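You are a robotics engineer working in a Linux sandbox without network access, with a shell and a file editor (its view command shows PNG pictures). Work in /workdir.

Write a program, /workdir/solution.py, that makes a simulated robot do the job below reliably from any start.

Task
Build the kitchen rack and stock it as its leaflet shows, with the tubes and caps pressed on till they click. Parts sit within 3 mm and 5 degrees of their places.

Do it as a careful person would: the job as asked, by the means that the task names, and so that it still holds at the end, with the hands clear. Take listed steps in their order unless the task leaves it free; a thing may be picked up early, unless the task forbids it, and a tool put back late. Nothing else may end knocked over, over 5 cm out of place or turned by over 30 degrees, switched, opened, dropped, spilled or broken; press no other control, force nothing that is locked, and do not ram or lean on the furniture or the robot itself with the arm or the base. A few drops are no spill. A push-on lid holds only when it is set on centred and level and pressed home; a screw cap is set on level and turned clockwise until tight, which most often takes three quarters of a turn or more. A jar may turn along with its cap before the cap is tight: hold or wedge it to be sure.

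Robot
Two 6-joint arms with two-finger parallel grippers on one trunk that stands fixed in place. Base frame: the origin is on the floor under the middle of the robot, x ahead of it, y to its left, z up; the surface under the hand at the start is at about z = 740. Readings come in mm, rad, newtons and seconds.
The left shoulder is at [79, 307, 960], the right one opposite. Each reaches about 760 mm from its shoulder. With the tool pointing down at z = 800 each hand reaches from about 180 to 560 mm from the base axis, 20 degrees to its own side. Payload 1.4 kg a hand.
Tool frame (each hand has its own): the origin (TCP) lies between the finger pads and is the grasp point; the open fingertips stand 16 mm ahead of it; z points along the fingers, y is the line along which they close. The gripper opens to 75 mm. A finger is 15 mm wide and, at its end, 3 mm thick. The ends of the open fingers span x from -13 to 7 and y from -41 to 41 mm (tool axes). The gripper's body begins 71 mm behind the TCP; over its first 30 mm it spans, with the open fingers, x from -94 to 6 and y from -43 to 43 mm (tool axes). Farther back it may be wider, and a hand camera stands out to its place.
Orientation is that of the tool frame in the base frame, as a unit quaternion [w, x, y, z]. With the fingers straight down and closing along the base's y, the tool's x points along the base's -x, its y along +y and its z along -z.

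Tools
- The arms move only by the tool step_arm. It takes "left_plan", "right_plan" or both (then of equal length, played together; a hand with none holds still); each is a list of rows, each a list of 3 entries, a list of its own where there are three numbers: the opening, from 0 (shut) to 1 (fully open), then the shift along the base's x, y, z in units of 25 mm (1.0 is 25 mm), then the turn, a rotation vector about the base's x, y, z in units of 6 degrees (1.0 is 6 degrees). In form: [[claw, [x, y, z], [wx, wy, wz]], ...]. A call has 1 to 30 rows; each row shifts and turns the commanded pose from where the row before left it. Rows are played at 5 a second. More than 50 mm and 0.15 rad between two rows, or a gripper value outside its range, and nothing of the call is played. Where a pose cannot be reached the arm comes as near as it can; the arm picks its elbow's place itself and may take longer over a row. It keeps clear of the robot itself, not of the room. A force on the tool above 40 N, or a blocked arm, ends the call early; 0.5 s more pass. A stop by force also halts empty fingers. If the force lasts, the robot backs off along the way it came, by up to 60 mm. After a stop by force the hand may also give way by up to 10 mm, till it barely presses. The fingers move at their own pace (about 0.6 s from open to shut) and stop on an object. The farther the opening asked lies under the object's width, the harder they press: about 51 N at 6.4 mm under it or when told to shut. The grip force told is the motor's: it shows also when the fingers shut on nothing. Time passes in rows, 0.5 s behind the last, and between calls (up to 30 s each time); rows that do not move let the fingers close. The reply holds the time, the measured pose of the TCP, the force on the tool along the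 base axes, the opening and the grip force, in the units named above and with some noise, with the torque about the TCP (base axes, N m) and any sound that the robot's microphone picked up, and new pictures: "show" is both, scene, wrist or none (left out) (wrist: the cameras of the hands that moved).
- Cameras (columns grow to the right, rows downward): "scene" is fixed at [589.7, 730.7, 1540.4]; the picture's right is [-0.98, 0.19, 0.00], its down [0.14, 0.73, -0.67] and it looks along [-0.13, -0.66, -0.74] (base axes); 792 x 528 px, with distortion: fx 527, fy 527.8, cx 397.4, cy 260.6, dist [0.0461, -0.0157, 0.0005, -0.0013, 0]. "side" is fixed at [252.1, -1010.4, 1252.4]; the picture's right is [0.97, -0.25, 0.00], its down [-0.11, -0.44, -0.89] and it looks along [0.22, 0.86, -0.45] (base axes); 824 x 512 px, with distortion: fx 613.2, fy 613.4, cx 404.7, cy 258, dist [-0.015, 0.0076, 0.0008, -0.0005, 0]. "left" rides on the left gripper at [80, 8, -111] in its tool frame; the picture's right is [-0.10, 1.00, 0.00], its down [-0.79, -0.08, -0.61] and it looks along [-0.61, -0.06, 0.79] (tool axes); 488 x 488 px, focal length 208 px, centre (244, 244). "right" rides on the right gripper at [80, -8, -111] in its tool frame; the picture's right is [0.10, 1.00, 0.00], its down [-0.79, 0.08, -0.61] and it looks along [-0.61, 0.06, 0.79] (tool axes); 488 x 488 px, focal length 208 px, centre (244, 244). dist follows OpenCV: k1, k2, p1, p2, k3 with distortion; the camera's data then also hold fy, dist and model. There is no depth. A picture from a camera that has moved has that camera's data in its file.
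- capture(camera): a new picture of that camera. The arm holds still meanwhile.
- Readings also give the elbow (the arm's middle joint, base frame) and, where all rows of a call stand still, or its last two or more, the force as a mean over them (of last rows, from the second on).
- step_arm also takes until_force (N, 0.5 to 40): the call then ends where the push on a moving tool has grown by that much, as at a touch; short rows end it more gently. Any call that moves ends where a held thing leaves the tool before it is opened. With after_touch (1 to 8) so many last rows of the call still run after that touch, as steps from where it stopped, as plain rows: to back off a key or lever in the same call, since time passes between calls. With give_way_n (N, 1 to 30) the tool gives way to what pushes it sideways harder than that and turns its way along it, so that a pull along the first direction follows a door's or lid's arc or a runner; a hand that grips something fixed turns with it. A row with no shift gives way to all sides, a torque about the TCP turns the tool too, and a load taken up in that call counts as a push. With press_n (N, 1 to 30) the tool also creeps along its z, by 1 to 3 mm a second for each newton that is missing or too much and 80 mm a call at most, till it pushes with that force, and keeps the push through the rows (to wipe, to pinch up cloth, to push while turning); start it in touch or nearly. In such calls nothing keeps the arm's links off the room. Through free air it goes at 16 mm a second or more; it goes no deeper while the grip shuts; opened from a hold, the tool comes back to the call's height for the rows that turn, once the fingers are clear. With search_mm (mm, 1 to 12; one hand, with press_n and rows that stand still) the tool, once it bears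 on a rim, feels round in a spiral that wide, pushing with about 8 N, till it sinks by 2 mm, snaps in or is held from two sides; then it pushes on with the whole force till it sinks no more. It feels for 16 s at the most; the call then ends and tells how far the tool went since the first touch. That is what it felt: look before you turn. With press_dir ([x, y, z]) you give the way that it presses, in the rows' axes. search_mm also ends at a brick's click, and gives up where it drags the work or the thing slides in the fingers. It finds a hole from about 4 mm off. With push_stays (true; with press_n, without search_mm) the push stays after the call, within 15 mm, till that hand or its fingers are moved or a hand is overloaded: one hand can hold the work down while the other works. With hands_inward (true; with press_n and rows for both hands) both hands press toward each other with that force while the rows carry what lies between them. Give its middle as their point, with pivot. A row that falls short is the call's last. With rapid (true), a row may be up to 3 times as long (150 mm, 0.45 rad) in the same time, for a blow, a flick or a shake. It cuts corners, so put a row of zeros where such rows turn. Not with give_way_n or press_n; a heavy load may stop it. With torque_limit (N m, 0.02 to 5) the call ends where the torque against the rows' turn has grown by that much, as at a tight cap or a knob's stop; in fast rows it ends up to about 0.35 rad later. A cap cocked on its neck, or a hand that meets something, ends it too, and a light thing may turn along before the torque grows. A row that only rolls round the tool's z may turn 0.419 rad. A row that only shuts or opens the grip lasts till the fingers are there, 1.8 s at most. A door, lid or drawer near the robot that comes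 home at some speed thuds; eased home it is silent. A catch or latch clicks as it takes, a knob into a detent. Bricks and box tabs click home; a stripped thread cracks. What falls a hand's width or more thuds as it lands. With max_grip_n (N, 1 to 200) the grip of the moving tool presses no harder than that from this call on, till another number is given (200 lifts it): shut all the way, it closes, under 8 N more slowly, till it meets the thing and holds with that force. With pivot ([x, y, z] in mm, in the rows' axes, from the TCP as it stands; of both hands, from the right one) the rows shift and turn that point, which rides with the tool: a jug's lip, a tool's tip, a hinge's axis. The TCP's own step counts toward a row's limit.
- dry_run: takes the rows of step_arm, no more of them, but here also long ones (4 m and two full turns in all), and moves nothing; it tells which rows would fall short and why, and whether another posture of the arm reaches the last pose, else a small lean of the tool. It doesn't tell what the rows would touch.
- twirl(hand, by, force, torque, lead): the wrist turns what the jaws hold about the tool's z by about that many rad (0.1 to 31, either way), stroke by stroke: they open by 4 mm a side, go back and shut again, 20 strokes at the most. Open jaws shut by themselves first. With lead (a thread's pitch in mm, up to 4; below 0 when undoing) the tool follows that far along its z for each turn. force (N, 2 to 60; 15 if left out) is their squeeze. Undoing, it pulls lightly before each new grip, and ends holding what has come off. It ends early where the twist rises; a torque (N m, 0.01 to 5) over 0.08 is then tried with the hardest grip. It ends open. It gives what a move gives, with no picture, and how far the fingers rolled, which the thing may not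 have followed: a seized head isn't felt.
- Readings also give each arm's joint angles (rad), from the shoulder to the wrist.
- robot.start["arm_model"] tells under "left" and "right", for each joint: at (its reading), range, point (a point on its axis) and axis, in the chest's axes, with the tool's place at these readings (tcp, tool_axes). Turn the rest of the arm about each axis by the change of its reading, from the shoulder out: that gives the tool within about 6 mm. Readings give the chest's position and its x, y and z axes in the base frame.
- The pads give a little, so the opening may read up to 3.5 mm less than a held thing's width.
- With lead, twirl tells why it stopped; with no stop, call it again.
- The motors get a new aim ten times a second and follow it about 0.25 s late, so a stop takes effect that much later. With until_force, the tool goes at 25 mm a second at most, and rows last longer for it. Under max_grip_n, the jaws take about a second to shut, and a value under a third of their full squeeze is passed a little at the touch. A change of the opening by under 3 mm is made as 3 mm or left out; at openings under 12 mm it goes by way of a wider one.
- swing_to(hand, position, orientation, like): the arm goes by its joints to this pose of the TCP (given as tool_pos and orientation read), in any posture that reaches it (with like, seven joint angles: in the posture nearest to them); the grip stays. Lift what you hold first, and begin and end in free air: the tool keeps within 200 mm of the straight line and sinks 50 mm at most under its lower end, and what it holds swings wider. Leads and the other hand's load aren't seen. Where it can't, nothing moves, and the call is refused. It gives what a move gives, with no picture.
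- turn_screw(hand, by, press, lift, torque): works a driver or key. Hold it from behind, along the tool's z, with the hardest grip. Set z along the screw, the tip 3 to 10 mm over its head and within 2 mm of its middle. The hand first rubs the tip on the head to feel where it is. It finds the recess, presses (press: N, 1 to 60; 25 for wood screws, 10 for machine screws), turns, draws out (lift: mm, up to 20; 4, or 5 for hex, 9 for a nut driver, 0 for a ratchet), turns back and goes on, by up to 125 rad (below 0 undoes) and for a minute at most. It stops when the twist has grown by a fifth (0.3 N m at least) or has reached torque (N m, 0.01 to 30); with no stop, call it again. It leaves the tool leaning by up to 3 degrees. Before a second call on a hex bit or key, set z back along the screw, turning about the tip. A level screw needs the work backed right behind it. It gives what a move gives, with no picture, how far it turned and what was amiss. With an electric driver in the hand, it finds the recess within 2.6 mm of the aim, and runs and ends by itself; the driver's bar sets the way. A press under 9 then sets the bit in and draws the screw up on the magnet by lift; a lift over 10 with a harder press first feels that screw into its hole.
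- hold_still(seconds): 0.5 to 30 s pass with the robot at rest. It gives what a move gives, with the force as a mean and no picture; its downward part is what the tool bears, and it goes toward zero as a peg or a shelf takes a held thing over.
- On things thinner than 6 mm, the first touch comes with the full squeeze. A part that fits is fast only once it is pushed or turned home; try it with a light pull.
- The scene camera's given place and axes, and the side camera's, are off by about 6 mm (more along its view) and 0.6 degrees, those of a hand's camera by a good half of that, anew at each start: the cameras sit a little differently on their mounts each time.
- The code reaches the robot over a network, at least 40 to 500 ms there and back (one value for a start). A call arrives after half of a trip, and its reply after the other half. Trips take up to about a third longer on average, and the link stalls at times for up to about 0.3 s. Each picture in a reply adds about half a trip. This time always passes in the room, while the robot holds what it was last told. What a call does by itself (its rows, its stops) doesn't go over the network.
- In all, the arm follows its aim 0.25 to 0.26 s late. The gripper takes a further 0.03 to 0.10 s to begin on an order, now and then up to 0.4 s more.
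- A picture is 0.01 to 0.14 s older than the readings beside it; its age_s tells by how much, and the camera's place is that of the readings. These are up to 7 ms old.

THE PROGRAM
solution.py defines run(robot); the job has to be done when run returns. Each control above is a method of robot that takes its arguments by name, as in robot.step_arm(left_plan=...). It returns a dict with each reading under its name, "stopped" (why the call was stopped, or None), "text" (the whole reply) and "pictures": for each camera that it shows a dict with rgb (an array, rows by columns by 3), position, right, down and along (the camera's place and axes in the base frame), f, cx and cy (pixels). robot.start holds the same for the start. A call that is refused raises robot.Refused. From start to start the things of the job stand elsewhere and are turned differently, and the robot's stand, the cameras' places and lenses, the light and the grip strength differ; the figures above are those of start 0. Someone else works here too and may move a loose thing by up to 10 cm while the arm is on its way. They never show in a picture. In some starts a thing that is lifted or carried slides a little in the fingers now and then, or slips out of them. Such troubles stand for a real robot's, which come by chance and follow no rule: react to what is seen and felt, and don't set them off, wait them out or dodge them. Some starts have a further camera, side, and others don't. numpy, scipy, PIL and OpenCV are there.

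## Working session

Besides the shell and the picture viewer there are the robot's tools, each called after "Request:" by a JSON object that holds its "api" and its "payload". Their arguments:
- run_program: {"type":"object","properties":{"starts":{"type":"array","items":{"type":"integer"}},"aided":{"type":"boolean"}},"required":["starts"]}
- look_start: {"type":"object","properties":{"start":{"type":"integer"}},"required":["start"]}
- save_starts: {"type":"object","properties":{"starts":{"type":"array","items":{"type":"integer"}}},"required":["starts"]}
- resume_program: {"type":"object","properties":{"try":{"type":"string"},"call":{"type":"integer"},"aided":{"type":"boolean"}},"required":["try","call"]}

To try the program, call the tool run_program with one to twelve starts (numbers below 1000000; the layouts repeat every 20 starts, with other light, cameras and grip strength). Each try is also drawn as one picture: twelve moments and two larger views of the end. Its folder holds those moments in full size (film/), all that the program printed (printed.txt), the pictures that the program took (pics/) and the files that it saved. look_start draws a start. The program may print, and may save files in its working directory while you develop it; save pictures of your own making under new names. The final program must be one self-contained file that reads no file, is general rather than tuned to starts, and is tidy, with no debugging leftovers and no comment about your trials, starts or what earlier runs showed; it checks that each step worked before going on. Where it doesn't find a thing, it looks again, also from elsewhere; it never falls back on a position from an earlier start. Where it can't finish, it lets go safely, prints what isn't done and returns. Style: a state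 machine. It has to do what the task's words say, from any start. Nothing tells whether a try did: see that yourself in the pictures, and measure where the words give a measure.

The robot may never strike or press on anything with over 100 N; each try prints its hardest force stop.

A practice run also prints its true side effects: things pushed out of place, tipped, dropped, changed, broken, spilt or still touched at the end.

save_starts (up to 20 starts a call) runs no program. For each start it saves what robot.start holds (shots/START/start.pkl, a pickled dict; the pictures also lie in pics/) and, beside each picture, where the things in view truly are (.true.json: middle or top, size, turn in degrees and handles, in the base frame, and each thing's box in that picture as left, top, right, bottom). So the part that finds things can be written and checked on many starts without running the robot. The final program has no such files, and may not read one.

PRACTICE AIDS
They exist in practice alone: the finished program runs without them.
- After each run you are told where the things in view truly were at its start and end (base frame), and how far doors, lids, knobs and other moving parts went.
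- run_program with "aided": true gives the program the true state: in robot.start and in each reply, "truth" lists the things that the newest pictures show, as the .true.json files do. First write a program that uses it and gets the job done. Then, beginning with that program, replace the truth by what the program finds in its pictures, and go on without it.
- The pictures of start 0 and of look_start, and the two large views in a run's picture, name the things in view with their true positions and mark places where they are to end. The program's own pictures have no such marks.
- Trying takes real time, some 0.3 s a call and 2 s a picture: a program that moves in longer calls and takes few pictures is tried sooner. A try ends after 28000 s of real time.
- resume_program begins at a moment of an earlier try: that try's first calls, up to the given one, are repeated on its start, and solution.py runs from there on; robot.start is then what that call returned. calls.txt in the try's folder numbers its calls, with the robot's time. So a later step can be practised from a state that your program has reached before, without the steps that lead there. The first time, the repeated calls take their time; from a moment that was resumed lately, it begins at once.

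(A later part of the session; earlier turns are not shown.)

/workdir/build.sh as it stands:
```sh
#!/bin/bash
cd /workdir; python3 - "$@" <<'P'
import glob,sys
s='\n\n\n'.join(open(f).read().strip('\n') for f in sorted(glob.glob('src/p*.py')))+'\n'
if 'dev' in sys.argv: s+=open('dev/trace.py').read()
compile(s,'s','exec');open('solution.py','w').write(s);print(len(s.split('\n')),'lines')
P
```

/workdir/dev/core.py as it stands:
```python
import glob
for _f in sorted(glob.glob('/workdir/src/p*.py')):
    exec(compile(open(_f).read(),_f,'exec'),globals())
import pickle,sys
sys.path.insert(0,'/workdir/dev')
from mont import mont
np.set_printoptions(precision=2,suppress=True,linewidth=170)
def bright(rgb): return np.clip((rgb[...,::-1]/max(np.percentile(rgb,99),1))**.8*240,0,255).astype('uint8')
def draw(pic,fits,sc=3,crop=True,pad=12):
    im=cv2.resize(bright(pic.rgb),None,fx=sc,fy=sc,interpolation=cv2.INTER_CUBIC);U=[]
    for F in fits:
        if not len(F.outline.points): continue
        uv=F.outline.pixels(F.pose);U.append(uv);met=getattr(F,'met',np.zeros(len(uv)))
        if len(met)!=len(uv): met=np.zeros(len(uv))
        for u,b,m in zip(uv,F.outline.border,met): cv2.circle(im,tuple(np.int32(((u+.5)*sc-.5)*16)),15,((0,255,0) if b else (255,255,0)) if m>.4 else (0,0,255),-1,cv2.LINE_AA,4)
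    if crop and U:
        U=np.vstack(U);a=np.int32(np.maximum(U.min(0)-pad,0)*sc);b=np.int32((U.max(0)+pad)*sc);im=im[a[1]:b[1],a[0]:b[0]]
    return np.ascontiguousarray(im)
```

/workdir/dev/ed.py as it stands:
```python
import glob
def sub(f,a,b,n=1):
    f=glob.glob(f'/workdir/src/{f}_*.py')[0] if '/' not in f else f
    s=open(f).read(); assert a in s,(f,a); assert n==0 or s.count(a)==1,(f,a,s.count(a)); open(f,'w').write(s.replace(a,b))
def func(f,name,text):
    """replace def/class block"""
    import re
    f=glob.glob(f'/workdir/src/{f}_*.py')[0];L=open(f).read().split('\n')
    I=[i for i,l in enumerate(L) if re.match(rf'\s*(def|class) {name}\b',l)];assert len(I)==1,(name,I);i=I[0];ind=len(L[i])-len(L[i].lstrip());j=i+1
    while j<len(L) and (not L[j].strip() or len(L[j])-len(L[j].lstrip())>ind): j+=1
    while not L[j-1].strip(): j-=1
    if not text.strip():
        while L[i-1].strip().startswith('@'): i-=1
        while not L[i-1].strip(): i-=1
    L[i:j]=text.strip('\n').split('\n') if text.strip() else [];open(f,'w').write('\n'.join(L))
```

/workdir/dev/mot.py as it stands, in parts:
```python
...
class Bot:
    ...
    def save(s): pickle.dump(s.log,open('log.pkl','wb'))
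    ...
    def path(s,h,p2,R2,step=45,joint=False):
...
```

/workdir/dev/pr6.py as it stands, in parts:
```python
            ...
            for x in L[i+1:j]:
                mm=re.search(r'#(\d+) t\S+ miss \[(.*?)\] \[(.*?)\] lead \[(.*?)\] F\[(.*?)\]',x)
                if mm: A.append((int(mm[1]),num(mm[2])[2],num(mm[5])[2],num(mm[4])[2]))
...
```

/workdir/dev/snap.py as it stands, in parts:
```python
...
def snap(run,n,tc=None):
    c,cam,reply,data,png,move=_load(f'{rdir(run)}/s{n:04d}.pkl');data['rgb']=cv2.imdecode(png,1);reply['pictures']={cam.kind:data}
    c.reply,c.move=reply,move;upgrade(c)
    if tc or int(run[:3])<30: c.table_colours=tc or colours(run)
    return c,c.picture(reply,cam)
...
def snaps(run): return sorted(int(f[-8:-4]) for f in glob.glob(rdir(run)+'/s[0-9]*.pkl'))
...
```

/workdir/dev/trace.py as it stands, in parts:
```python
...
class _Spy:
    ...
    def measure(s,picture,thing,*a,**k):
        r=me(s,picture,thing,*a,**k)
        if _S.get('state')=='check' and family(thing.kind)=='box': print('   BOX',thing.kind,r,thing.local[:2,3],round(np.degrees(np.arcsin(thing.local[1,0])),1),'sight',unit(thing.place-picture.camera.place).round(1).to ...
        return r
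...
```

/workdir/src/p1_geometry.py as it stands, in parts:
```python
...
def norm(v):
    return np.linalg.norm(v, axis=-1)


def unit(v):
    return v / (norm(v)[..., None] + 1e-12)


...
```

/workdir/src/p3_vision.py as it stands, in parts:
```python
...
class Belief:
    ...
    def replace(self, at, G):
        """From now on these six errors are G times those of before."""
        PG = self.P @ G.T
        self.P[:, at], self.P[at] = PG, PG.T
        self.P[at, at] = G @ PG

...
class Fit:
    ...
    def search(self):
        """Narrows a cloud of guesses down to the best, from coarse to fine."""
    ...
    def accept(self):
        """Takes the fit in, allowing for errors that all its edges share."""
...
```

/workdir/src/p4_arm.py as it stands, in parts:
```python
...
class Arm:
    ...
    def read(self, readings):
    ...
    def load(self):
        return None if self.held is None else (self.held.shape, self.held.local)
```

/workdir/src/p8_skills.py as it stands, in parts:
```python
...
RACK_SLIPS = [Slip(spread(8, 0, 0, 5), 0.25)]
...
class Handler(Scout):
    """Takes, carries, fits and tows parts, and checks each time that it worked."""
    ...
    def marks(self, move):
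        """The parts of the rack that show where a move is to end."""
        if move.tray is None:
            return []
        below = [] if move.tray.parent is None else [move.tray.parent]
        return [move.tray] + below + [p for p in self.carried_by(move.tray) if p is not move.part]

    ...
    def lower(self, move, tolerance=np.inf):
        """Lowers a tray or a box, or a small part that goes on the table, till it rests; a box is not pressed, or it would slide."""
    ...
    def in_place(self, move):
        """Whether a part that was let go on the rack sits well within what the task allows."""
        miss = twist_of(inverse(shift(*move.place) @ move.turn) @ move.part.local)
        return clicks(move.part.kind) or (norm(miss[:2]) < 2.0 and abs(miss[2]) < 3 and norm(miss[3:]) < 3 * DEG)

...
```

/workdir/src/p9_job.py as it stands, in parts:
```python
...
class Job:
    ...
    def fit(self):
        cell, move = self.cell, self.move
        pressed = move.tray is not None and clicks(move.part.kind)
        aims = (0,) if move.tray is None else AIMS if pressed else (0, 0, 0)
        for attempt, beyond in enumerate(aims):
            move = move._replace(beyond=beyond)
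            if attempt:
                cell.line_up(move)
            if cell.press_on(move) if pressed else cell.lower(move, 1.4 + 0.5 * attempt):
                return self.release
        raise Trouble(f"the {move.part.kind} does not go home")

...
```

Request:
{"api": "run_program", "payload": {"starts": [160,161,162,163,165,166]}}

```text
start 160: the program ran to its end; ended at 1300 s after 742 calls; force stops 0; side effects: none; picture: runs/051_start160/film.png
truly, at the start (base frame, mm): rack base middle [535.0, -65.0, 757.0], turned -98.0 degrees; rack shelf middle [652.0, 285.0, 762.0], turned -95.0 degrees; rack shelf middle [721.0, -418.0, 762.0], turned -113.0 degrees; food bag box middle [495.0, 255.0, 765.0], turned -75.0 degrees; glove box middle [453.0, -313.0, 758.0], turned -97.0 degrees; baking paper box middle [689.0, -55.0, 760.0], turned -92.0 degrees; long tube middle [674.0, 107.0, 751.0], turned 58.0 degrees; short tube middle [282.0, -424.0, 751.0], turned -72.0 degrees; corner cap middle [301.0, -134.0, 750.0], turned 18.0 degrees; long tube middle [335.0, 169.0, 751.0], turned -106.0 degrees; short tube middle [545.0, -366.0, 751.0], turned -137.0 degrees; corner cap middle [499.0, 111.0, 750.0], turned 19.0 degrees; long tube middle [362.0, 61.0, 751.0], turned -7.0 degrees; short tube middle [358.0, -499.0, 751.0], turned -4.0 degrees; corner cap middle [407.0, -58.0, 750.0], turned -57.0 degrees; long tube middle [306.0, 377.0, 751.0], turned 164.0 degrees
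truly, at the end (base frame, mm): rack base middle [344.0, 135.0, 757.0], turned -89.0 degrees; rack shelf middle [344.0, 135.0, 856.0], turned -89.0 degrees; rack shelf middle [344.0, 135.0, 934.0], turned -89.0 degrees; food bag box middle [345.0, 134.0, 772.0], turned -89.0 degrees; glove box middle [344.0, 135.0, 868.0], turned -89.0 degrees; baking paper box middle [343.0, 135.0, 948.0], turned -89.0 degrees; long tube middle [287.0, 231.0, 804.0], turned 115.0 degrees; short tube middle [399.0, 232.0, 894.0], turned -76.0 degrees; corner cap middle [289.0, 38.0, 953.0], turned 46.0 degrees; long tube middle [401.0, 40.0, 804.0], turned 92.0 degrees; short tube middle [290.0, 38.0, 894.0], turned -67.0 degrees; corner cap middle [399.0, 232.0, 953.0], turned -35.0 degrees; long tube middle [290.0, 39.0, 804.0], turned -61.0 degrees; short tube middle [287.0, 230.0, 894.0], turned -65.0 degrees; corner cap middle [401.0, 40.0, 953.0], turned -74.0 degrees; long tube middle [399.0, 232.0, 804.0], turned 90.0 degrees
The rack is built and stocked.

start 161: the program ran to its end; ended at 1248 s after 679 calls; force stops 0; side effects: none; picture: runs/051_start161/film.png
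truly, at the start (base frame, mm): rack base middle [551.0, 110.0, 757.0], turned -90.0 degrees; rack shelf middle [657.0, 457.0, 762.0], turned -88.0 degrees; rack shelf middle [675.0, -260.0, 762.0], turned 120.0 degrees; food bag box middle [485.0, 389.0, 765.0], turned -86.0 degrees; glove box middle [477.0, -179.0, 758.0], turned 110.0 degrees; baking paper box middle [696.0, 157.0, 760.0], turned -88.0 degrees; long tube middle [536.0, 551.0, 751.0], turned -161.0 degrees; short tube middle [488.0, 260.0, 751.0], turned 12.0 degrees; corner cap middle [395.0, 420.0, 750.0], turned -44.0 degrees; long tube middle [341.0, 151.0, 751.0], turned 105.0 degrees; short tube middle [318.0, -1.0, 751.0], turned -122.0 degrees; corner cap middle [399.0, 294.0, 750.0], turned -87.0 degrees; long tube middle [295.0, 276.0, 751.0], turned -98.0 degrees; short tube middle [348.0, -152.0, 751.0], turned -55.0 degrees; corner cap middle [385.0, -39.0, 750.0], turned 73.0 degrees; long tube middle [372.0, 534.0, 751.0], turned 33.0 degrees
truly, at the end (base frame, mm): rack base middle [379.0, 79.0, 757.0], turned 177.0 degrees; rack shelf middle [379.0, 79.0, 856.0], turned 177.0 degrees; rack shelf middle [379.0, 79.0, 934.0], turned 176.0 degrees; food bag box middle [379.0, 80.0, 772.0], turned 176.0 degrees; glove box middle [378.0, 80.0, 868.0], turned -3.0 degrees; baking paper box middle [379.0, 79.0, 948.0], turned -4.0 degrees; long tube middle [280.0, 29.0, 804.0], turned 36.0 degrees; short tube middle [478.0, 129.0, 894.0], turned 80.0 degrees; corner cap middle [280.0, 29.0, 953.0], turned -145.0 degrees; long tube middle [471.0, 18.0, 804.0], turned 82.0 degrees; short tube middle [472.0, 17.0, 894.0], turned -108.0 degrees; corner cap middle [287.0, 140.0,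 953.0], turned -56.0 degrees; long tube middle [478.0, 129.0, 804.0], turned -148.0 degrees; short tube middle [280.0, 29.0, 894.0], turned -51.0 degrees; corner cap middle [471.0, 17.0, 953.0], turned -42.0 degrees; long tube middle [286.0, 141.0, 804.0], turned 69.0 degrees
The rack is built and stocked.

start 162: the program ran to its end; ended at 1742 s after 818 calls; force stops 0; side effects: none; picture: runs/051_start162/film.png
truly, at the start (base frame, mm): rack base middle [558.0, 62.0, 757.0], turned -89.0 degrees; rack shelf middle [772.0, 413.0, 762.0], turned 20.0 degrees; rack shelf middle [773.0, -294.0, 762.0], turned -2.0 degrees; food bag box middle [541.0, 390.0, 765.0], turned -85.0 degrees; glove box middle [519.0, -259.0, 758.0], turned 125.0 degrees; baking paper box middle [693.0, 71.0, 760.0], turned -93.0 degrees; long tube middle [350.0, 304.0, 751.0], turned -127.0 degrees; short tube middle [244.0, -227.0, 751.0], turned 93.0 degrees; corner cap middle [332.0, 151.0, 750.0], turned 39.0 degrees; long tube middle [477.0, 227.0, 751.0], turned -91.0 degrees; short tube middle [428.0, 21.0, 751.0], turned -126.0 degrees; corner cap middle [692.0, 195.0, 750.0], turned -102.0 degrees; long tube middle [320.0, 427.0, 751.0], turned -99.0 degrees; short tube middle [430.0, -83.0, 751.0], turned 60.0 degrees; corner cap middle [649.0, -118.0, 750.0], turned -152.0 degrees; long tube middle [619.0, 235.0, 751.0], turned 53.0 degrees
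truly, at the end (base frame, mm): rack base middle [355.0, 45.0, 757.0], turned 1.0 degrees; rack shelf middle [355.0, 45.0, 856.0], turned 1.0 degrees; rack shelf middle [355.0, 45.0, 934.0], turned 1.0 degrees; food bag box middle [356.0, 47.0, 772.0], turned -179.0 degrees; glove box middle [354.0, 44.0, 868.0], turned -179.0 degrees; baking paper box middle [356.0, 44.0, 948.0], turned 0.0 degrees; long tube middle [452.0, -10.0, 804.0], turned -142.0 degrees; short tube middle [450.0, 103.0, 894.0], turned 168.0 degrees; corner cap middle [260.0, -13.0, 953.0], turned 15.0 degrees; long tube middle [450.0, 102.0, 804.0], turned 72.0 degrees; short tube middle [258.0, 99.0, 894.0], turned -31.0 degrees; corner cap middle [450.0, 103.0, 953.0], turned -173.0 degrees; long tube middle [258.0, 100.0, 804.0], turned 86.0 degrees; short tube middle [260.0, -13.0, 894.0], turned -52.0 degrees; corner cap middle [258.0, 99.0, 953.0], turned -48.0 degrees; long tube middle [260.0, -12.0, 804.0], turned 37.0 degrees
take: the blue box can't be made out
take: things have moved around the blue box
The rack is built and stocked.

start 163: the program ran to its end; ended at 1985 s after 909 calls; force stops 0; side effects: none; picture: runs/051_start163/film.png
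truly, at the start (base frame, mm): rack base middle [614.0, 82.0, 757.0], turned 87.0 degrees; rack shelf middle [702.0, 365.0, 762.0], turned -95.0 degrees; rack shelf middle [563.0, -223.0, 762.0], turned -84.0 degrees; food bag box middle [563.0, 321.0, 765.0], turned -90.0 degrees; glove box middle [365.0, -400.0, 758.0], turned -8.0 degrees; baking paper box middle [760.0, -31.0, 760.0], turned -89.0 degrees; long tube middle [423.0, 149.0, 751.0], turned -110.0 degrees; short tube middle [366.0, 28.0, 751.0], turned 64.0 degrees; corner cap middle [327.0, 316.0, 750.0], turned -122.0 degrees; long tube middle [458.0, 371.0, 751.0], turned 97.0 degrees; short tube middle [461.0, 5.0, 751.0], turned -119.0 degrees; corner cap middle [464.0, 223.0, 750.0], turned 162.0 degrees; long tube middle [576.0, 493.0, 751.0], turned 174.0 degrees; short tube middle [497.0, -82.0, 751.0], turned 25.0 degrees; corner cap middle [491.0, 280.0, 750.0], turned 120.0 degrees; long tube middle [406.0, 285.0, 751.0], turned -100.0 degrees
truly, at the end (base frame, mm): rack base middle [341.0, -137.0, 757.0], turned 89.0 degrees; rack shelf middle [341.0, -137.0, 856.0], turned 89.0 degrees; rack shelf middle [341.0, -136.0, 934.0], turned -91.0 degrees; food bag box middle [341.0, -138.0, 772.0], turned 89.0 degrees; glove box middle [341.0, -136.0, 868.0], turned 89.0 degrees; baking paper box middle [341.0, -134.0, 948.0], turned -92.0 degrees; long tube middle [287.0, -40.0, 804.0], turned 65.0 degrees; short tube middle [400.0, -42.0, 894.0], turned 52.0 degrees; corner cap middle [288.0, -39.0, 953.0], turned 86.0 degrees; long tube middle [399.0, -42.0, 804.0], turned 90.0 degrees; short tube middle [395.0, -234.0, 894.0], turned -79.0 degrees; corner cap middle [395.0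, -233.0, 953.0], turned 165.0 degrees; long tube middle [283.0, -232.0, 804.0], turned 101.0 degrees; short tube middle [288.0, -39.0, 894.0], turned -70.0 degrees; corner cap middle [283.0, -231.0, 953.0], turned 105.0 degrees; long tube middle [395.0, -234.0, 804.0], turned -16.0 degrees
take: things have moved around the long tube
take: things have moved around the long tube
The rack is built and stocked.

start 165: the program ran to its end; ended at 1437 s after 791 calls; force stops 0; side effects: none; picture: runs/051_start165/film.png
truly, at the start (base frame, mm): rack base middle [542.0, 154.0, 757.0], turned -84.0 degrees; rack shelf middle [619.0, 462.0, 762.0], turned -73.0 degrees; rack shelf middle [745.0, -270.0, 762.0], turned -89.0 degrees; food bag box middle [361.0, 519.0, 765.0], turned -73.0 degrees; glove box middle [516.0, -83.0, 758.0], turned -99.0 degrees; baking paper box middle [701.0, 143.0, 760.0], turned -89.0 degrees; long tube middle [332.0, 13.0, 751.0], turned 65.0 degrees; short tube middle [356.0, -60.0, 751.0], turned -61.0 degrees; corner cap middle [692.0, -17.0, 750.0], turned 124.0 degrees; long tube middle [410.0, 362.0, 751.0], turned -103.0 degrees; short tube middle [432.0, -43.0, 751.0], turned -37.0 degrees; corner cap middle [286.0, 336.0, 750.0], turned -170.0 degrees; long tube middle [280.0, 190.0, 751.0], turned -67.0 degrees; short tube middle [377.0, -156.0, 751.0], turned 134.0 degrees; corner cap middle [383.0, 116.0, 750.0], turned 142.0 degrees; long tube middle [388.0, 222.0, 751.0], turned -31.0 degrees
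truly, at the end (base frame, mm): rack base middle [342.0, -99.0, 757.0], turned -90.0 degrees; rack shelf middle [342.0, -99.0, 856.0], turned -90.0 degrees; rack shelf middle [342.0, -99.0, 934.0], turned -90.0 degrees; food bag box middle [343.0, -98.0, 772.0], turned 90.0 degrees; glove box middle [342.0, -98.0, 868.0], turned -90.0 degrees; baking paper box middle [342.0, -100.0, 948.0], turned -90.0 degrees; long tube middle [398.0, -195.0, 804.0], turned -104.0 degrees; short tube middle [285.0, -3.0, 894.0], turned -63.0 degrees; corner cap middle [398.0, -195.0, 953.0], turned 164.0 degrees; long tube middle [285.0, -3.0, 804.0], turned 42.0 degrees; short tube middle [398.0, -195.0, 894.0], turned -76.0 degrees; corner cap middle [286.0, -196.0, 953.0], turned 138.0 degrees; long tube middle [397.0, -3.0, 804.0], turned 79.0 degrees; short tube middle [286.0, -195.0, 894.0], turned -103.0 degrees; corner cap middle [397.0, -3.0, 953.0], turned 143.0 degrees; long tube middle [286.0, -195.0, 804.0], turned 55.0 degrees
take: things have moved around the long tube
take: things have moved around the long tube
take: things have moved around the long tube
bring: no free way for the right arm
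The rack is built and stocked.

start 166: the program ran to its end; ended at 1492 s after 712 calls; force stops 0; side effects: none; picture: runs/051_start166/film.png
truly, at the start (base frame, mm): rack base middle [551.0, 110.0, 757.0], turned -90.0 degrees; rack shelf middle [668.0, 392.0, 762.0], turned -90.0 degrees; rack shelf middle [753.0, -274.0, 762.0], turned 99.0 degrees; food bag box middle [518.0, 430.0, 765.0], turned 73.0 degrees; glove box middle [360.0, 80.0, 758.0], turned 43.0 degrees; baking paper box middle [693.0, 70.0, 760.0], turned -92.0 degrees; long tube middle [407.0, 347.0, 751.0], turned -60.0 degrees; short tube middle [599.0, -39.0, 751.0], turned -75.0 degrees; corner cap middle [406.0, 267.0, 750.0], turned -132.0 degrees; long tube middle [559.0, 602.0, 751.0], turned -77.0 degrees; short tube middle [624.0, -105.0, 751.0], turned 57.0 degrees; corner cap middle [379.0, -89.0, 750.0], turned 151.0 degrees; long tube middle [409.0, 454.0, 751.0], turned -129.0 degrees; short tube middle [448.0, -141.0, 751.0], turned -149.0 degrees; corner cap middle [383.0, -203.0, 750.0], turned 126.0 degrees; long tube middle [483.0, 277.0, 751.0], turned -89.0 degrees
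truly, at the end (base frame, mm): rack base middle [379.0, 95.0, 757.0], turned 1.0 degrees; rack shelf middle [379.0, 96.0, 856.0], turned -179.0 degrees; rack shelf middle [379.0, 95.0, 934.0], turned -179.0 degrees; food bag box middle [380.0, 95.0, 772.0], turned 0.0 degrees; glove box middle [380.0, 95.0, 868.0], turned 1.0 degrees; baking paper box middle [378.0, 95.0, 948.0], turned -179.0 degrees; long tube middle [475.0, 152.0, 804.0], turned 84.0 degrees; short tube middle [284.0, 39.0, 894.0], turned -35.0 degrees; corner cap middle [474.0, 152.0, 953.0], turned -123.0 degrees; long tube middle [284.0, 38.0, 804.0], turned 37.0 degrees; short tube middle [475.0, 153.0, 894.0], turned -149.0 degrees; corner cap middle [282.0, 150.0, 953.0], turned -146.0 degrees; long tube middle [476.0, 40.0, 804.0], turned -145.0 degrees; short tube middle [476.0, 41.0, 894.0], turned -66.0 degrees; corner cap middle [283.0, 38.0, 953.0], turned 113.0 degrees; long tube middle [283.0, 150.0, 804.0], turned 97.0 degrees
The rack is built and stocked.
```

```bash
cd /workdir/dev; cat bx.py; ls ../runs | tr '\n' ' '; python3 bx.py 045 047 048 050 | tail -90 | cut -c1-110
```

```text
from snap import *
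import re,os
NAME={'blue box':'food bag box','pink box':'glove box','yellow box':'baking paper box'}
rows=[]
for d in sorted(sum((glob.glob(f'/workdir/runs/{r}_start*') for r in sys.argv[1:]),[])):
    run=d.split('/')[-1].replace('start','')
    if not os.path.exists(d+'/log.txt') or not snaps(run): continue
    L=open(d+'/log.txt').read().split('\n');S=[l for l in L if l.startswith('== ')];N=snaps(run)
    for i,l in enumerate(S):
        m=re.match(r'== #(\d+) \S+ take (\w+ box) (\w+) .* (base|beige shelf|orange shelf) grip (\d+)',l)
        if not m: continue
        st=[s.split()[3] for s in S[i:i+5]]
        if st[1:4]!=['bring','fit','release']: continue
        end=int(S[i+4].split()[1][1:]);rel=int(S[i+3].split()[1][1:]);n=[k for k in N if k<=end][-1]
        c,p=snap(run,n);mv=c.move;box=mv.part;T=c.reply['truth']
        tb=[t for t in T if t['name']==NAME[box.kind]];tt=sorted([t for t in T if t['name'] in('rack base','rack shelf')],key=lambda t:norm(t['centre']-mv.tray.middle))
        if not tb or not tt: continue
        e=(np.array(tb[0]['centre'])-tt[0]['centre'])*(1,1,0);tool=mv.arm.pose;y=unit(tool[:3,1]*(1,1,0));x=np.cross(y,Z);x*=np.sign(x@tool[:3,0])
        b0=(box.place-mv.tray.place)*(1,1,0)
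        c.measure(p,mv.tray,RACK_SLIPS)
        for t in Handler.marks(c,mv)[1:]: c.measure(p,t)
        f=c.fit(p,box);f.accept() if f.good else 0
        b=(box.place-mv.tray.place)*(1,1,0)
        lean=np.degrees(np.arccos(-tool[2,2]))
        rows.append((e@x,e@y*mv.arm.side,b@x,b@y*mv.arm.side))
        print(f"{run:8}#{n:4} {box.kind[:4]} {mv.arm.name[0]} g{m[5]:2} lean{lean:3.0f} true x{e@x:5.1f} y{e@y*mv.arm.side:5.1f} seen x{b@x:5.1f} y{b@y*mv.arm.side:5.1f} q{f.quality:.2f} n{f.count:3.0f} dyaw {(tb[0]['yaw']-tt[0]['yaw']+90)%180-90:.0f}",st[4][:3],'<<<'*int(norm(e)>2.1),flush=True)
R=np.array(rows);print(len(R),'mean',R.mean(0),'sd',R.std(0),'resid sd',(R[:,:2]-R[:,2:]).std(0))
002_start7 003_start0 004_start0 005_start0 005_start1 005_start2 006_start0 007_start1 008_start1 009_start1 010_start1 011_start9 012_start9 013_start29 013_start9 014_start9 015_start9 016_start19 017_start19 018_start113 018_start139 018_start22 018_start43 018_start66 018_start88 019_start10 019_start11 019_start15 019_start16 019_start17 019_start4 019_start5 019_start8 020_start10 020_start15 020_start16 020_start8 021_start0 021_start1 022_start0 022_start1 022_start2 022_start3 023_start0 023_start1 023_start2 023_start3 024_start1 024_start2 025_start0 026_start21 026_start23 026_start28 026_start31 027_start21 027_start28 027_start31 027_start32 027_start33 027_start34 028_start21 029_start20 029_start26 029_start28 029_start31 029_start32 029_start33 029_start34 029_start38 030_start40 030_start41 030_start42 030_start44 030_start45 030_start46 030_start47 030_start48 030_start52 030_start54 031_start49 031_start53 031_start57 031_start58 031_start59 031_start60 031_start62 031_start65 032_start61 032_start63 032_start64 032_start67 032_start68 032_start69 032_start70 032_start71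 032_start72 032_start74 032_start75 032_start76 033_start72 034_start72 035_start83 035_start85 035_start86 035_start96 036_start116 036_start80 036_start81 036_start82 036_start84 036_start87 036_start89 036_start90 036_start92 036_start93 036_start97 036_start98 037_start81 038_start206 038_start212 039_start100 039_start101 039_start102 039_start103 039_start104 039_start105 039_start107 039_start108 039_start109 039_start110 039_start111 039_start114 040_start114 041_start114 042_start114 043_start114 044_start114 045_start114 046_start114 047_start112 047_start115 047_start117 047_start118 047_start119 047_start120 047_start123 047_start126 047_start129 047_start133 047_start134 047_start136 048_start141 048_start142 048_start144 048_start145 048_start147 048_start148 048_start150 048_start151 048_start152 048_start155 048_start157 048_start159 049_start151 050_start164 050_start171 050_start176 051_start160 051_start161 051_start162 051_start163 051_start165 051_start166 047_112 # 371 blue l g15 lean 35 true x -1.0 y  0.0 seen x -0.6 y -0.1 q0.95 n 67 dyaw 0 cho 
047_112 # 602 pink r g15 lean 35 true x -0.0 y  1.0 seen x  1.0 y  0.5 q0.80 n 67 dyaw 0 cho 
047_112 # 799 yell l g21 lean 54 true x  0.0 y  1.0 seen x  1.5 y  0.3 q0.75 n 61 dyaw -1 cho 
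047_115 # 427 blue l g12 lean 26 true x -0.0 y -1.0 seen x  0.3 y -0.4 q0.94 n 62 dyaw 0 cho 
047_115 # 661 pink r g12 lean 24 true x  0.0 y -1.0 seen x  0.8 y -0.9 q0.85 n 86 dyaw 1 cho 
047_115 # 866 yell r g15 lean 36 true x -0.0 y  1.0 seen x -0.1 y  0.7 q0.69 n 70 dyaw 0 cho 
047_117 # 256 blue l g12 lean 26 true x -1.0 y  1.0 seen x -1.1 y  0.9 q0.95 n 68 dyaw 0 cho 
047_117 # 479 pink r g12 lean 25 true x -1.0 y  2.0 seen x -0.2 y  1.5 q0.86 n 80 dyaw 0 cho <<<
047_117 # 668 yell l g21 lean 54 true x -0.0 y -2.0 seen x  1.1 y -2.0 q0.77 n 59 dyaw -1 rec 
047_117 # 694 yell l g12 lean 26 true x -2.0 y -1.0 seen x -1.0 y -0.4 q0.84 n 64 dyaw 0 cho <<<
047_118 # 282 blue l g12 lean 25 true x  0.9 y  1.1 seen x  0.5 y  0.3 q0.95 n 88 dyaw 0 cho 
047_118 # 470 pink r g12 lean 25 true x  0.0 y -0.0 seen x  0.8 y  0.1 q0.87 n 86 dyaw 0 cho 
047_118 # 656 yell r g12 lean 26 true x -1.1 y -0.8 seen x  0.3 y -0.8 q0.77 n 86 dyaw 0 cho 
047_119 # 352 blue l g12 lean 25 true x -1.0 y  1.0 seen x -0.5 y  0.5 q0.93 n 66 dyaw 0 cho 
047_119 # 564 pink r g12 lean 24 true x  1.0 y -0.0 seen x  2.0 y -0.7 q0.80 n 64 dyaw 1 rec 
047_119 # 594 pink l g12 lean 25 true x  0.0 y  0.0 seen x  0.2 y  0.9 q0.79 n 72 dyaw 1 cho 
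047_119 # 828 yell l g18 lean 46 true x  0.0 y -2.0 seen x  0.9 y -0.9 q0.83 n 57 dyaw -1 cho 
047_120 # 301 blue l g12 lean 25 true x  1.0 y  1.0 seen x  0.7 y  0.7 q0.92 n 88 dyaw 0 cho 
047_120 # 533 pink r g15 lean 35 true x  0.0 y -0.0 seen x -0.4 y  0.1 q0.79 n 65 dyaw 0 cho 
047_120 # 744 yell r g21 lean 55 true x -2.0 y -0.9 seen x -0.7 y -1.3 q0.53 n 59 dyaw 1 cho <<<
047_123 # 492 blue l g12 lean 25 true x -1.0 y  0.0 seen x  0.0 y -0.6 q0.96 n 76 dyaw -1 cho 
047_123 # 699 pink r g12 lean 25 true x -0.0 y  1.0 seen x  0.1 y  0.1 q0.77 n 72 dyaw 0 cho 
047_123 # 909 yell r g22 lean 52 true x -0.0 y  1.0 seen x -0.0 y -0.0 q0.44 n 72 dyaw -1 cho 
047_126 # 346 blue l g12 lean 26 true x -1.0 y -1.0 seen x -0.3 y -0.8 q0.95 n 66 dyaw 0 cho 
047_126 # 575 pink r g12 lean 25 true x -1.0 y  2.0 seen x -0.0 y  1.3 q0.86 n 80 dyaw 0 cho <<<
047_126 # 796 yell r g15 lean 36 true x  0.0 y -0.0 seen x  0.9 y -0.1 q0.83 n 66 dyaw 1 cho 
047_126 # 871 pink l g12 lean 26 true x  0.0 y  0.0 seen x  0.4 y  0.3 q0.85 n 80 dyaw 0 cho 
047_126 # 926 yell l g12 lean 26 true x  0.0 y  1.0 seen x  0.6 y  1.2 q0.84 n 68 dyaw -1 cho 
047_129 # 297 blue l g12 lean 25 true x  0.0 y  2.0 seen x  0.8 y  1.4 q0.97 n 78 dyaw 0 cho 
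047_129 # 509 pink r g15 lean 33 true x -1.0 y  1.0 seen x -0.3 y -0.2 q0.82 n 64 dyaw 0 cho 
047_129 # 701 yell l g22 lean 54 true x  0.0 y  0.0 seen x -0.4 y -0.0 q0.71 n 75 dyaw 0 cho 
047_133 # 409 blue l g15 lean 35 true x  0.0 y  1.0 seen x  0.1 y  0.5 q0.96 n 66 dyaw 0 cho 
047_133 # 697 pink r g12 lean 22 true x  0.0 y -0.0 seen x  0.4 y  0.1 q0.81 n 66 dyaw 1 cho 
047_133 # 922 yell l g18 lean 46 true x  1.0 y  1.0 seen x  0.9 y  0.6 q0.82 n 62 dyaw 0 cho 
047_134 # 550 pink r g12 lean 25 true x  0.8 y  1.2 seen x  0.5 y  0.4 q0.75 n 86 dyaw -1 cho 
047_134 # 773 yell r g18 lean 47 true x -0.2 y  1.0 seen x -0.2 y  0.6 q0.53 n 65 dyaw -1 cho 
047_136 # 586 pink r g12 lean 26 true x  0.0 y  1.0 seen x  1.5 y  0.4 q0.96 n 59 dyaw 0 cho 
047_136 # 827 yell l g12 lean 26 true x -1.0 y  2.0 seen x -1.8 y  1.6 q0.87 n 56 dyaw 0 rec <<<
047_136 # 854 yell r g12 lean 27 true x -1.0 y -0.0 seen x  0.0 y  0.3 q0.90 n 56 dyaw 0 cho 
048_141 # 367 blue l g12 lean 25 true x -1.0 y  1.0 seen x -0.5 y  0.9 q0.95 n 84 dyaw 0 cho 
048_141 # 571 pink r g12 lean 25 true x  1.0 y  1.0 seen x  1.0 y  0.8 q0.80 n 84 dyaw 1 cho 
048_141 # 901 yell l g12 lean 26 true x  0.0 y  0.0 seen x -0.4 y -0.1 q0.72 n 78 dyaw 0 cho 
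048_142 # 390 blue l g12 lean 25 true x -1.0 y  0.0 seen x -0.4 y  0.1 q0.92 n 84 dyaw 0 cho 
048_142 # 615 pink r g12 lean 25 true x  0.0 y -0.0 seen x  1.4 y  0.4 q0.94 n 62 dyaw 0 cho 
048_142 # 818 yell r g15 lean 36 true x -1.0 y -0.0 seen x -0.1 y  0.1 q0.91 n 59 dyaw 0 cho 
048_144 # 367 blue l g12 lean 25 true x -0.0 y -1.0 seen x  0.5 y -1.0 q0.93 n 88 dyaw 0 cho 
048_144 # 656 pink r g12 lean 25 true x -0.0 y  1.0 seen x  0.9 y  0.3 q0.78 n 86 dyaw 0 cho 
048_144 # 938 yell l g15 lean 36 true x -0.0 y -1.0 seen x  0.8 y -0.4 q0.77 n 65 dyaw 0 cho 
048_145 # 371 blue l g12 lean 26 true x -0.0 y  1.0 seen x -0.5 y  0.5 q0.95 n 86 dyaw -1 cho 
048_145 # 580 pink r g15 lean 36 true x  0.0 y -0.0 seen x  0.5 y  0.1 q0.79 n 68 dyaw 0 cho 
048_145 # 859 yell l g15 lean 36 true x  1.0 y -1.0 seen x  1.2 y -0.8 q0.81 n 66 dyaw 0 cho 
048_147 # 327 blue l g10 lean 12 true x  0.0 y  1.0 seen x -0.1 y  0.8 q0.94 n 85 dyaw 0 cho 
048_147 # 551 pink r g12 lean 25 true x -1.0 y -0.0 seen x -0.1 y  0.4 q0.82 n 86 dyaw 0 cho 
048_147 # 770 yell l g16 lean 39 true x -0.0 y -1.0 seen x  0.3 y -0.4 q0.66 n 83 dyaw -1 cho 
048_148 # 360 blue l g12 lean 25 true x -1.0 y  0.0 seen x -0.3 y -0.3 q0.94 n 88 dyaw 0 cho 
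048_148 # 582 pink r g12 lean 25 true x -1.0 y -0.0 seen x  0.6 y -0.6 q0.80 n 80 dyaw 0 cho 
048_148 # 774 yell r g15 lean 36 true x  0.0 y -1.0 seen x  1.3 y -0.4 q0.82 n 63 dyaw 0 cho 
048_150 # 337 blue l g12 lean 25 true x -1.0 y  1.0 seen x -0.5 y  0.4 q0.96 n 70 dyaw -1 cho 
048_150 # 535 pink r g12 lean 25 true x  0.0 y -0.0 seen x  0.8 y  0.1 q0.81 n 86 dyaw 0 cho 
048_150 # 756 yell l g21 lean 53 true x  0.0 y  0.0 seen x -0.2 y  0.2 q0.66 n 59 dyaw 0 cho 
048_152 # 349 blue l g18 lean 46 true x  0.0 y  0.0 seen x  0.4 y -0.5 q0.93 n 56 dyaw -1 cho 
048_152 # 557 pink r g12 lean 25 true x  1.1 y -0.8 seen x  2.2 y -0.7 q0.81 n 82 dyaw 0 rec 
048_152 # 584 pink l g12 lean 26 true x  0.0 y  0.0 seen x  0.8 y  0.1 q0.89 n 61 dyaw -1 cho 
048_152 # 783 yell l g12 lean 26 true x -0.2 y -1.0 seen x -0.3 y -1.4 q0.87 n 56 dyaw 0 cho 
048_155 # 420 blue l g12 lean 26 true x -1.0 y -1.0 seen x -0.9 y -1.8 q0.95 n 76 dyaw 0 rec 
048_155 # 447 blue r g12 lean 25 true x -0.0 y  1.0 seen x -0.4 y  0.4 q0.90 n 88 dyaw 0 cho 
048_155 # 677 pink r g12 lean 24 true x  1.0 y  0.0 seen x  0.8 y -0.0 q0.80 n 86 dyaw 0 cho 
048_155 # 866 yell r g21 lean 52 true x  1.0 y -1.0 seen x -0.8 y -0.7 q0.52 n 72 dyaw 0 cho 
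048_157 # 260 blue l g12 lean 25 true x -1.0 y  0.0 seen x -1.1 y  0.4 q0.95 n 78 dyaw 0 cho 
048_157 # 460 pink r g12 lean 26 true x -1.0 y  1.0 seen x -0.3 y  0.7 q0.82 n 74 dyaw 0 cho 
048_157 # 672 yell l g22 lean 54 true x  1.0 y -0.0 seen x  0.9 y  0.3 q0.67 n 65 dyaw -1 cho 
048_159 # 593 pink r g12 lean 25 true x -1.0 y  1.0 seen x  0.1 y  0.5 q0.82 n 86 dyaw 0 cho 
048_159 # 823 yell l g18 lean 46 true x -1.0 y -1.0 seen x  0.2 y -0.8 q0.82 n 58 dyaw 0 cho 
050_164 # 341 blue l g12 lean 25 true x -1.0 y -1.0 seen x -0.9 y -0.8 q0.93 n 86 dyaw 0 cho 
050_164 # 626 pink r g12 lean 25 true x  0.0 y -1.0 seen x  0.6 y -0.6 q0.81 n 86 dyaw 0 cho 
050_164 # 877 yell r g21 lean 54 true x  1.0 y -2.0 seen x  1.5 y -1.0 q0.76 n 60 dyaw 1 cho <<<
050_171 # 441 blue l g15 lean 36 true x  0.0 y -1.0 seen x -0.2 y -0.2 q0.90 n 71 dyaw 0 cho 
050_171 # 713 pink r g12 lean 24 true x -1.0 y  0.0 seen x -0.7 y -0.2 q0.75 n 72 dyaw 0 cho 
050_171 # 971 yell l g21 lean 53 true x  1.0 y -1.0 seen x  1.5 y -0.9 q0.66 n 67 dyaw -1 cho 
050_176 # 591 pink r g12 lean 25 true x  1.0 y -1.0 seen x  1.0 y -1.0 q0.80 n 86 dyaw 0 cho 
050_176 # 808 yell l g12 lean 26 true x  0.0 y  1.0 seen x  0.3 y  0.5 q0.88 n 59 dyaw 0 cho 
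81 mean [-0.19  0.1   0.24 -0.01] sd [0.74 0.96 0.76 0.72] resid sd [0.6  0.48]
```

```bash
cd /workdir/dev; cat > bx2.py <<'E'
from snap import *
import re,os
NAME={'blue box':'food bag box','pink box':'glove box','yellow box':'baking paper box'}
rows=[]
for d in sorted(sum((glob.glob(f'/workdir/runs/{r}_start*') for r in sys.argv[1:]),[])):
    run=d.split('/')[-1].replace('start','')
    if not os.path.exists(d+'/log.txt') or not snaps(run): continue
    L=open(d+'/log.txt').read().split('\n');I=[i for i,l in enumerate(L) if l.startswith('== ')];S=[L[i] for i in I];N=snaps(run)
    for i,l in enumerate(S):
        m=re.match(r'== #(\d+) \S+ take (\w+ box) (\w+) .* (base|beige shelf|orange shelf) grip (\d+)',l)
        if not m: continue
        st=[s.split()[3] for s in S[i:i+5]]
        if st[1:4]!=['bring','fit','release']: continue
        end=int(S[i+4].split()[1][1:]);n=[k for k in N if k<=end][-1]
        miss=lambda x:np.array(re.search(r'miss \[(.*?)\]',x)[1].split(),float)
        M=[x for x in L[I[i+2]:I[i+3]] if ' miss [' in x];m0=miss(M[-1]);m1=miss([x for x in L[I[i+3]:I[i+4]] if ' miss [' in x][0])
        c,p=snap(run,n);mv=c.move;box=mv.part;T=c.reply['truth']
        tb=[t for t in T if t['name']==NAME[box.kind]];tt=sorted([t for t in T if t['name'] in('rack base','rack shelf')],key=lambda t:norm(t['centre']-mv.tray.middle));bs=[t for t in T if t['name']=='rack base']
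        if not tb or not tt: continue
        e=(np.array(tb[0]['centre'])-tt[0]['centre'])*(1,1,0);tool=mv.arm.pose;y=unit(tool[:3,1]*(1,1,0));x=np.cross(y,Z);x*=np.sign(x@tool[:3,0]);y=y*mv.arm.side
        eb=(np.array(tt[0]['centre'])-bs[0]['centre']) if bs else np.full(3,np.nan)
        c.measure(p,mv.tray,RACK_SLIPS)
        for t in Handler.marks(c,mv)[1:]: c.measure(p,t)
        f=c.fit(p,box);f.accept() if f.good else 0
        b=(box.place-mv.tray.place)*(1,1,0)
        rows.append((e@x,e@y,b@x,b@y,m0@x,m0@y,m0[2],m1@x,m1@y,len(M),['blue box','pink box','yellow box'].index(box.kind),eb[0],eb[1],f.good))
R=np.array(rows);np.save('/tmp/bx2.npy',R);print(len(R))
E
OMP_NUM_THREADS=1 python3 bx2.py 036 039 047 048 050; python3 - <<'E'
import numpy as np
np.set_printoptions(precision=2,suppress=True)
R=np.load('/tmp/bx2.npy')
print('sd',R.std(0),'\nmean',np.nanmean(R,0))
for k,n in enumerate('xy'):
    for name,cols in (('miss',[4+k]),('miss,after',[4+k,7+k]),('seen',[2+k]),('seen,miss',[2+k,4+k])):
        A=np.c_[R[:,cols],np.ones(len(R))];w=np.linalg.lstsq(A,R[:,k],rcond=None)[0];print(n,name,w,'res',(A@w-R[:,k]).std().round(2))
    A=np.c_[R[:,4+k],np.ones(len(R))];w=np.linalg.lstsq(A,R[:,2+k],rcond=None)[0];print(n,'seen from miss',w,'res',(A@w-R[:,2+k]).std().round(2))
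print('miss norm pct',np.percentile(np.hypot(R[:,4],R[:,5]),[25,50,75,90,100]),'seen norm',np.percentile(np.hypot(R[:,2],R[:,3]),[25,50,75,85,90,95,100]))
for k in range(3): s=R[:,10]==k;print(k,s.sum(),'tray-base sd',np.nanstd(R[s,11:13],0),'true',R[s,:2].mean(0),R[s,:2].std(0),'seen-true',(R[s,2:4]-R[s,:2]).mean(0),(R[s,2:4]-R[s,:2]).std(0),'good',R[s,13].mean())
E
```

```text
140
sd [0.86 0.92 0.8  0.72 0.53 0.61 0.75 0.88 1.09 5.87 0.79 0.42 0.49 0.12] 
mean [-0.13  0.06  0.31 -0.01  0.03  0.04  0.98 -0.71 -0.18  5.08  1.1   0.06
 -0.02  0.99]
x miss [ 0.77 -0.16] res 0.75
x miss,after [ 0.69  0.09 -0.09] res 0.75
x seen [ 0.71 -0.35] res 0.65
x seen,miss [ 0.64  0.18 -0.34] res 0.64
x seen from miss [0.94 0.28] res 0.62
y miss [1.02 0.01] res 0.68
y miss,after [0.96 0.07 0.03] res 0.67
y seen [1.08 0.07] res 0.49
y seen,miss [1.05 0.04 0.07] res 0.49
y seen from miss [ 0.93 -0.05] res 0.44
miss norm pct [0.44 0.71 1.   1.17 1.82] seen norm [0.62 0.93 1.33 1.46 1.63 1.85 2.84]
0 37 tray-base sd [0. 0.] true [-0.44  0.2 ] [0.75 0.92] seen-true [ 0.16 -0.13] [0.46 0.52] good 1.0
1 52 tray-base sd [0.4  0.56] true [0.1  0.24] [0.94 0.85] seen-true [ 0.6  -0.13] [0.7  0.46] good 1.0
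2 51 tray-base sd [0.55 0.56] true [-0.15 -0.23] [0.77 0.91] seen-true [0.48 0.04] [0.75 0.49] good 0.9607843137254902
```

```bash
cd /workdir/dev; python3 - <<'E'
from ed import *
sub('p9',"AIMS if pressed else (0, 0, 0)","AIMS if pressed else (0, 0, 0, 0)")
sub('p9',"cell.lower(move, 1.4 + 0.5 * attempt)","cell.lower(move, 1.0 + 0.4 * attempt)")
sub('p8',"norm(miss[:2]) < 2.0 and","norm(miss[:2]) < 1.75 and")
E
cd ..; ./build.sh dev
```

```text
2799 lines
```

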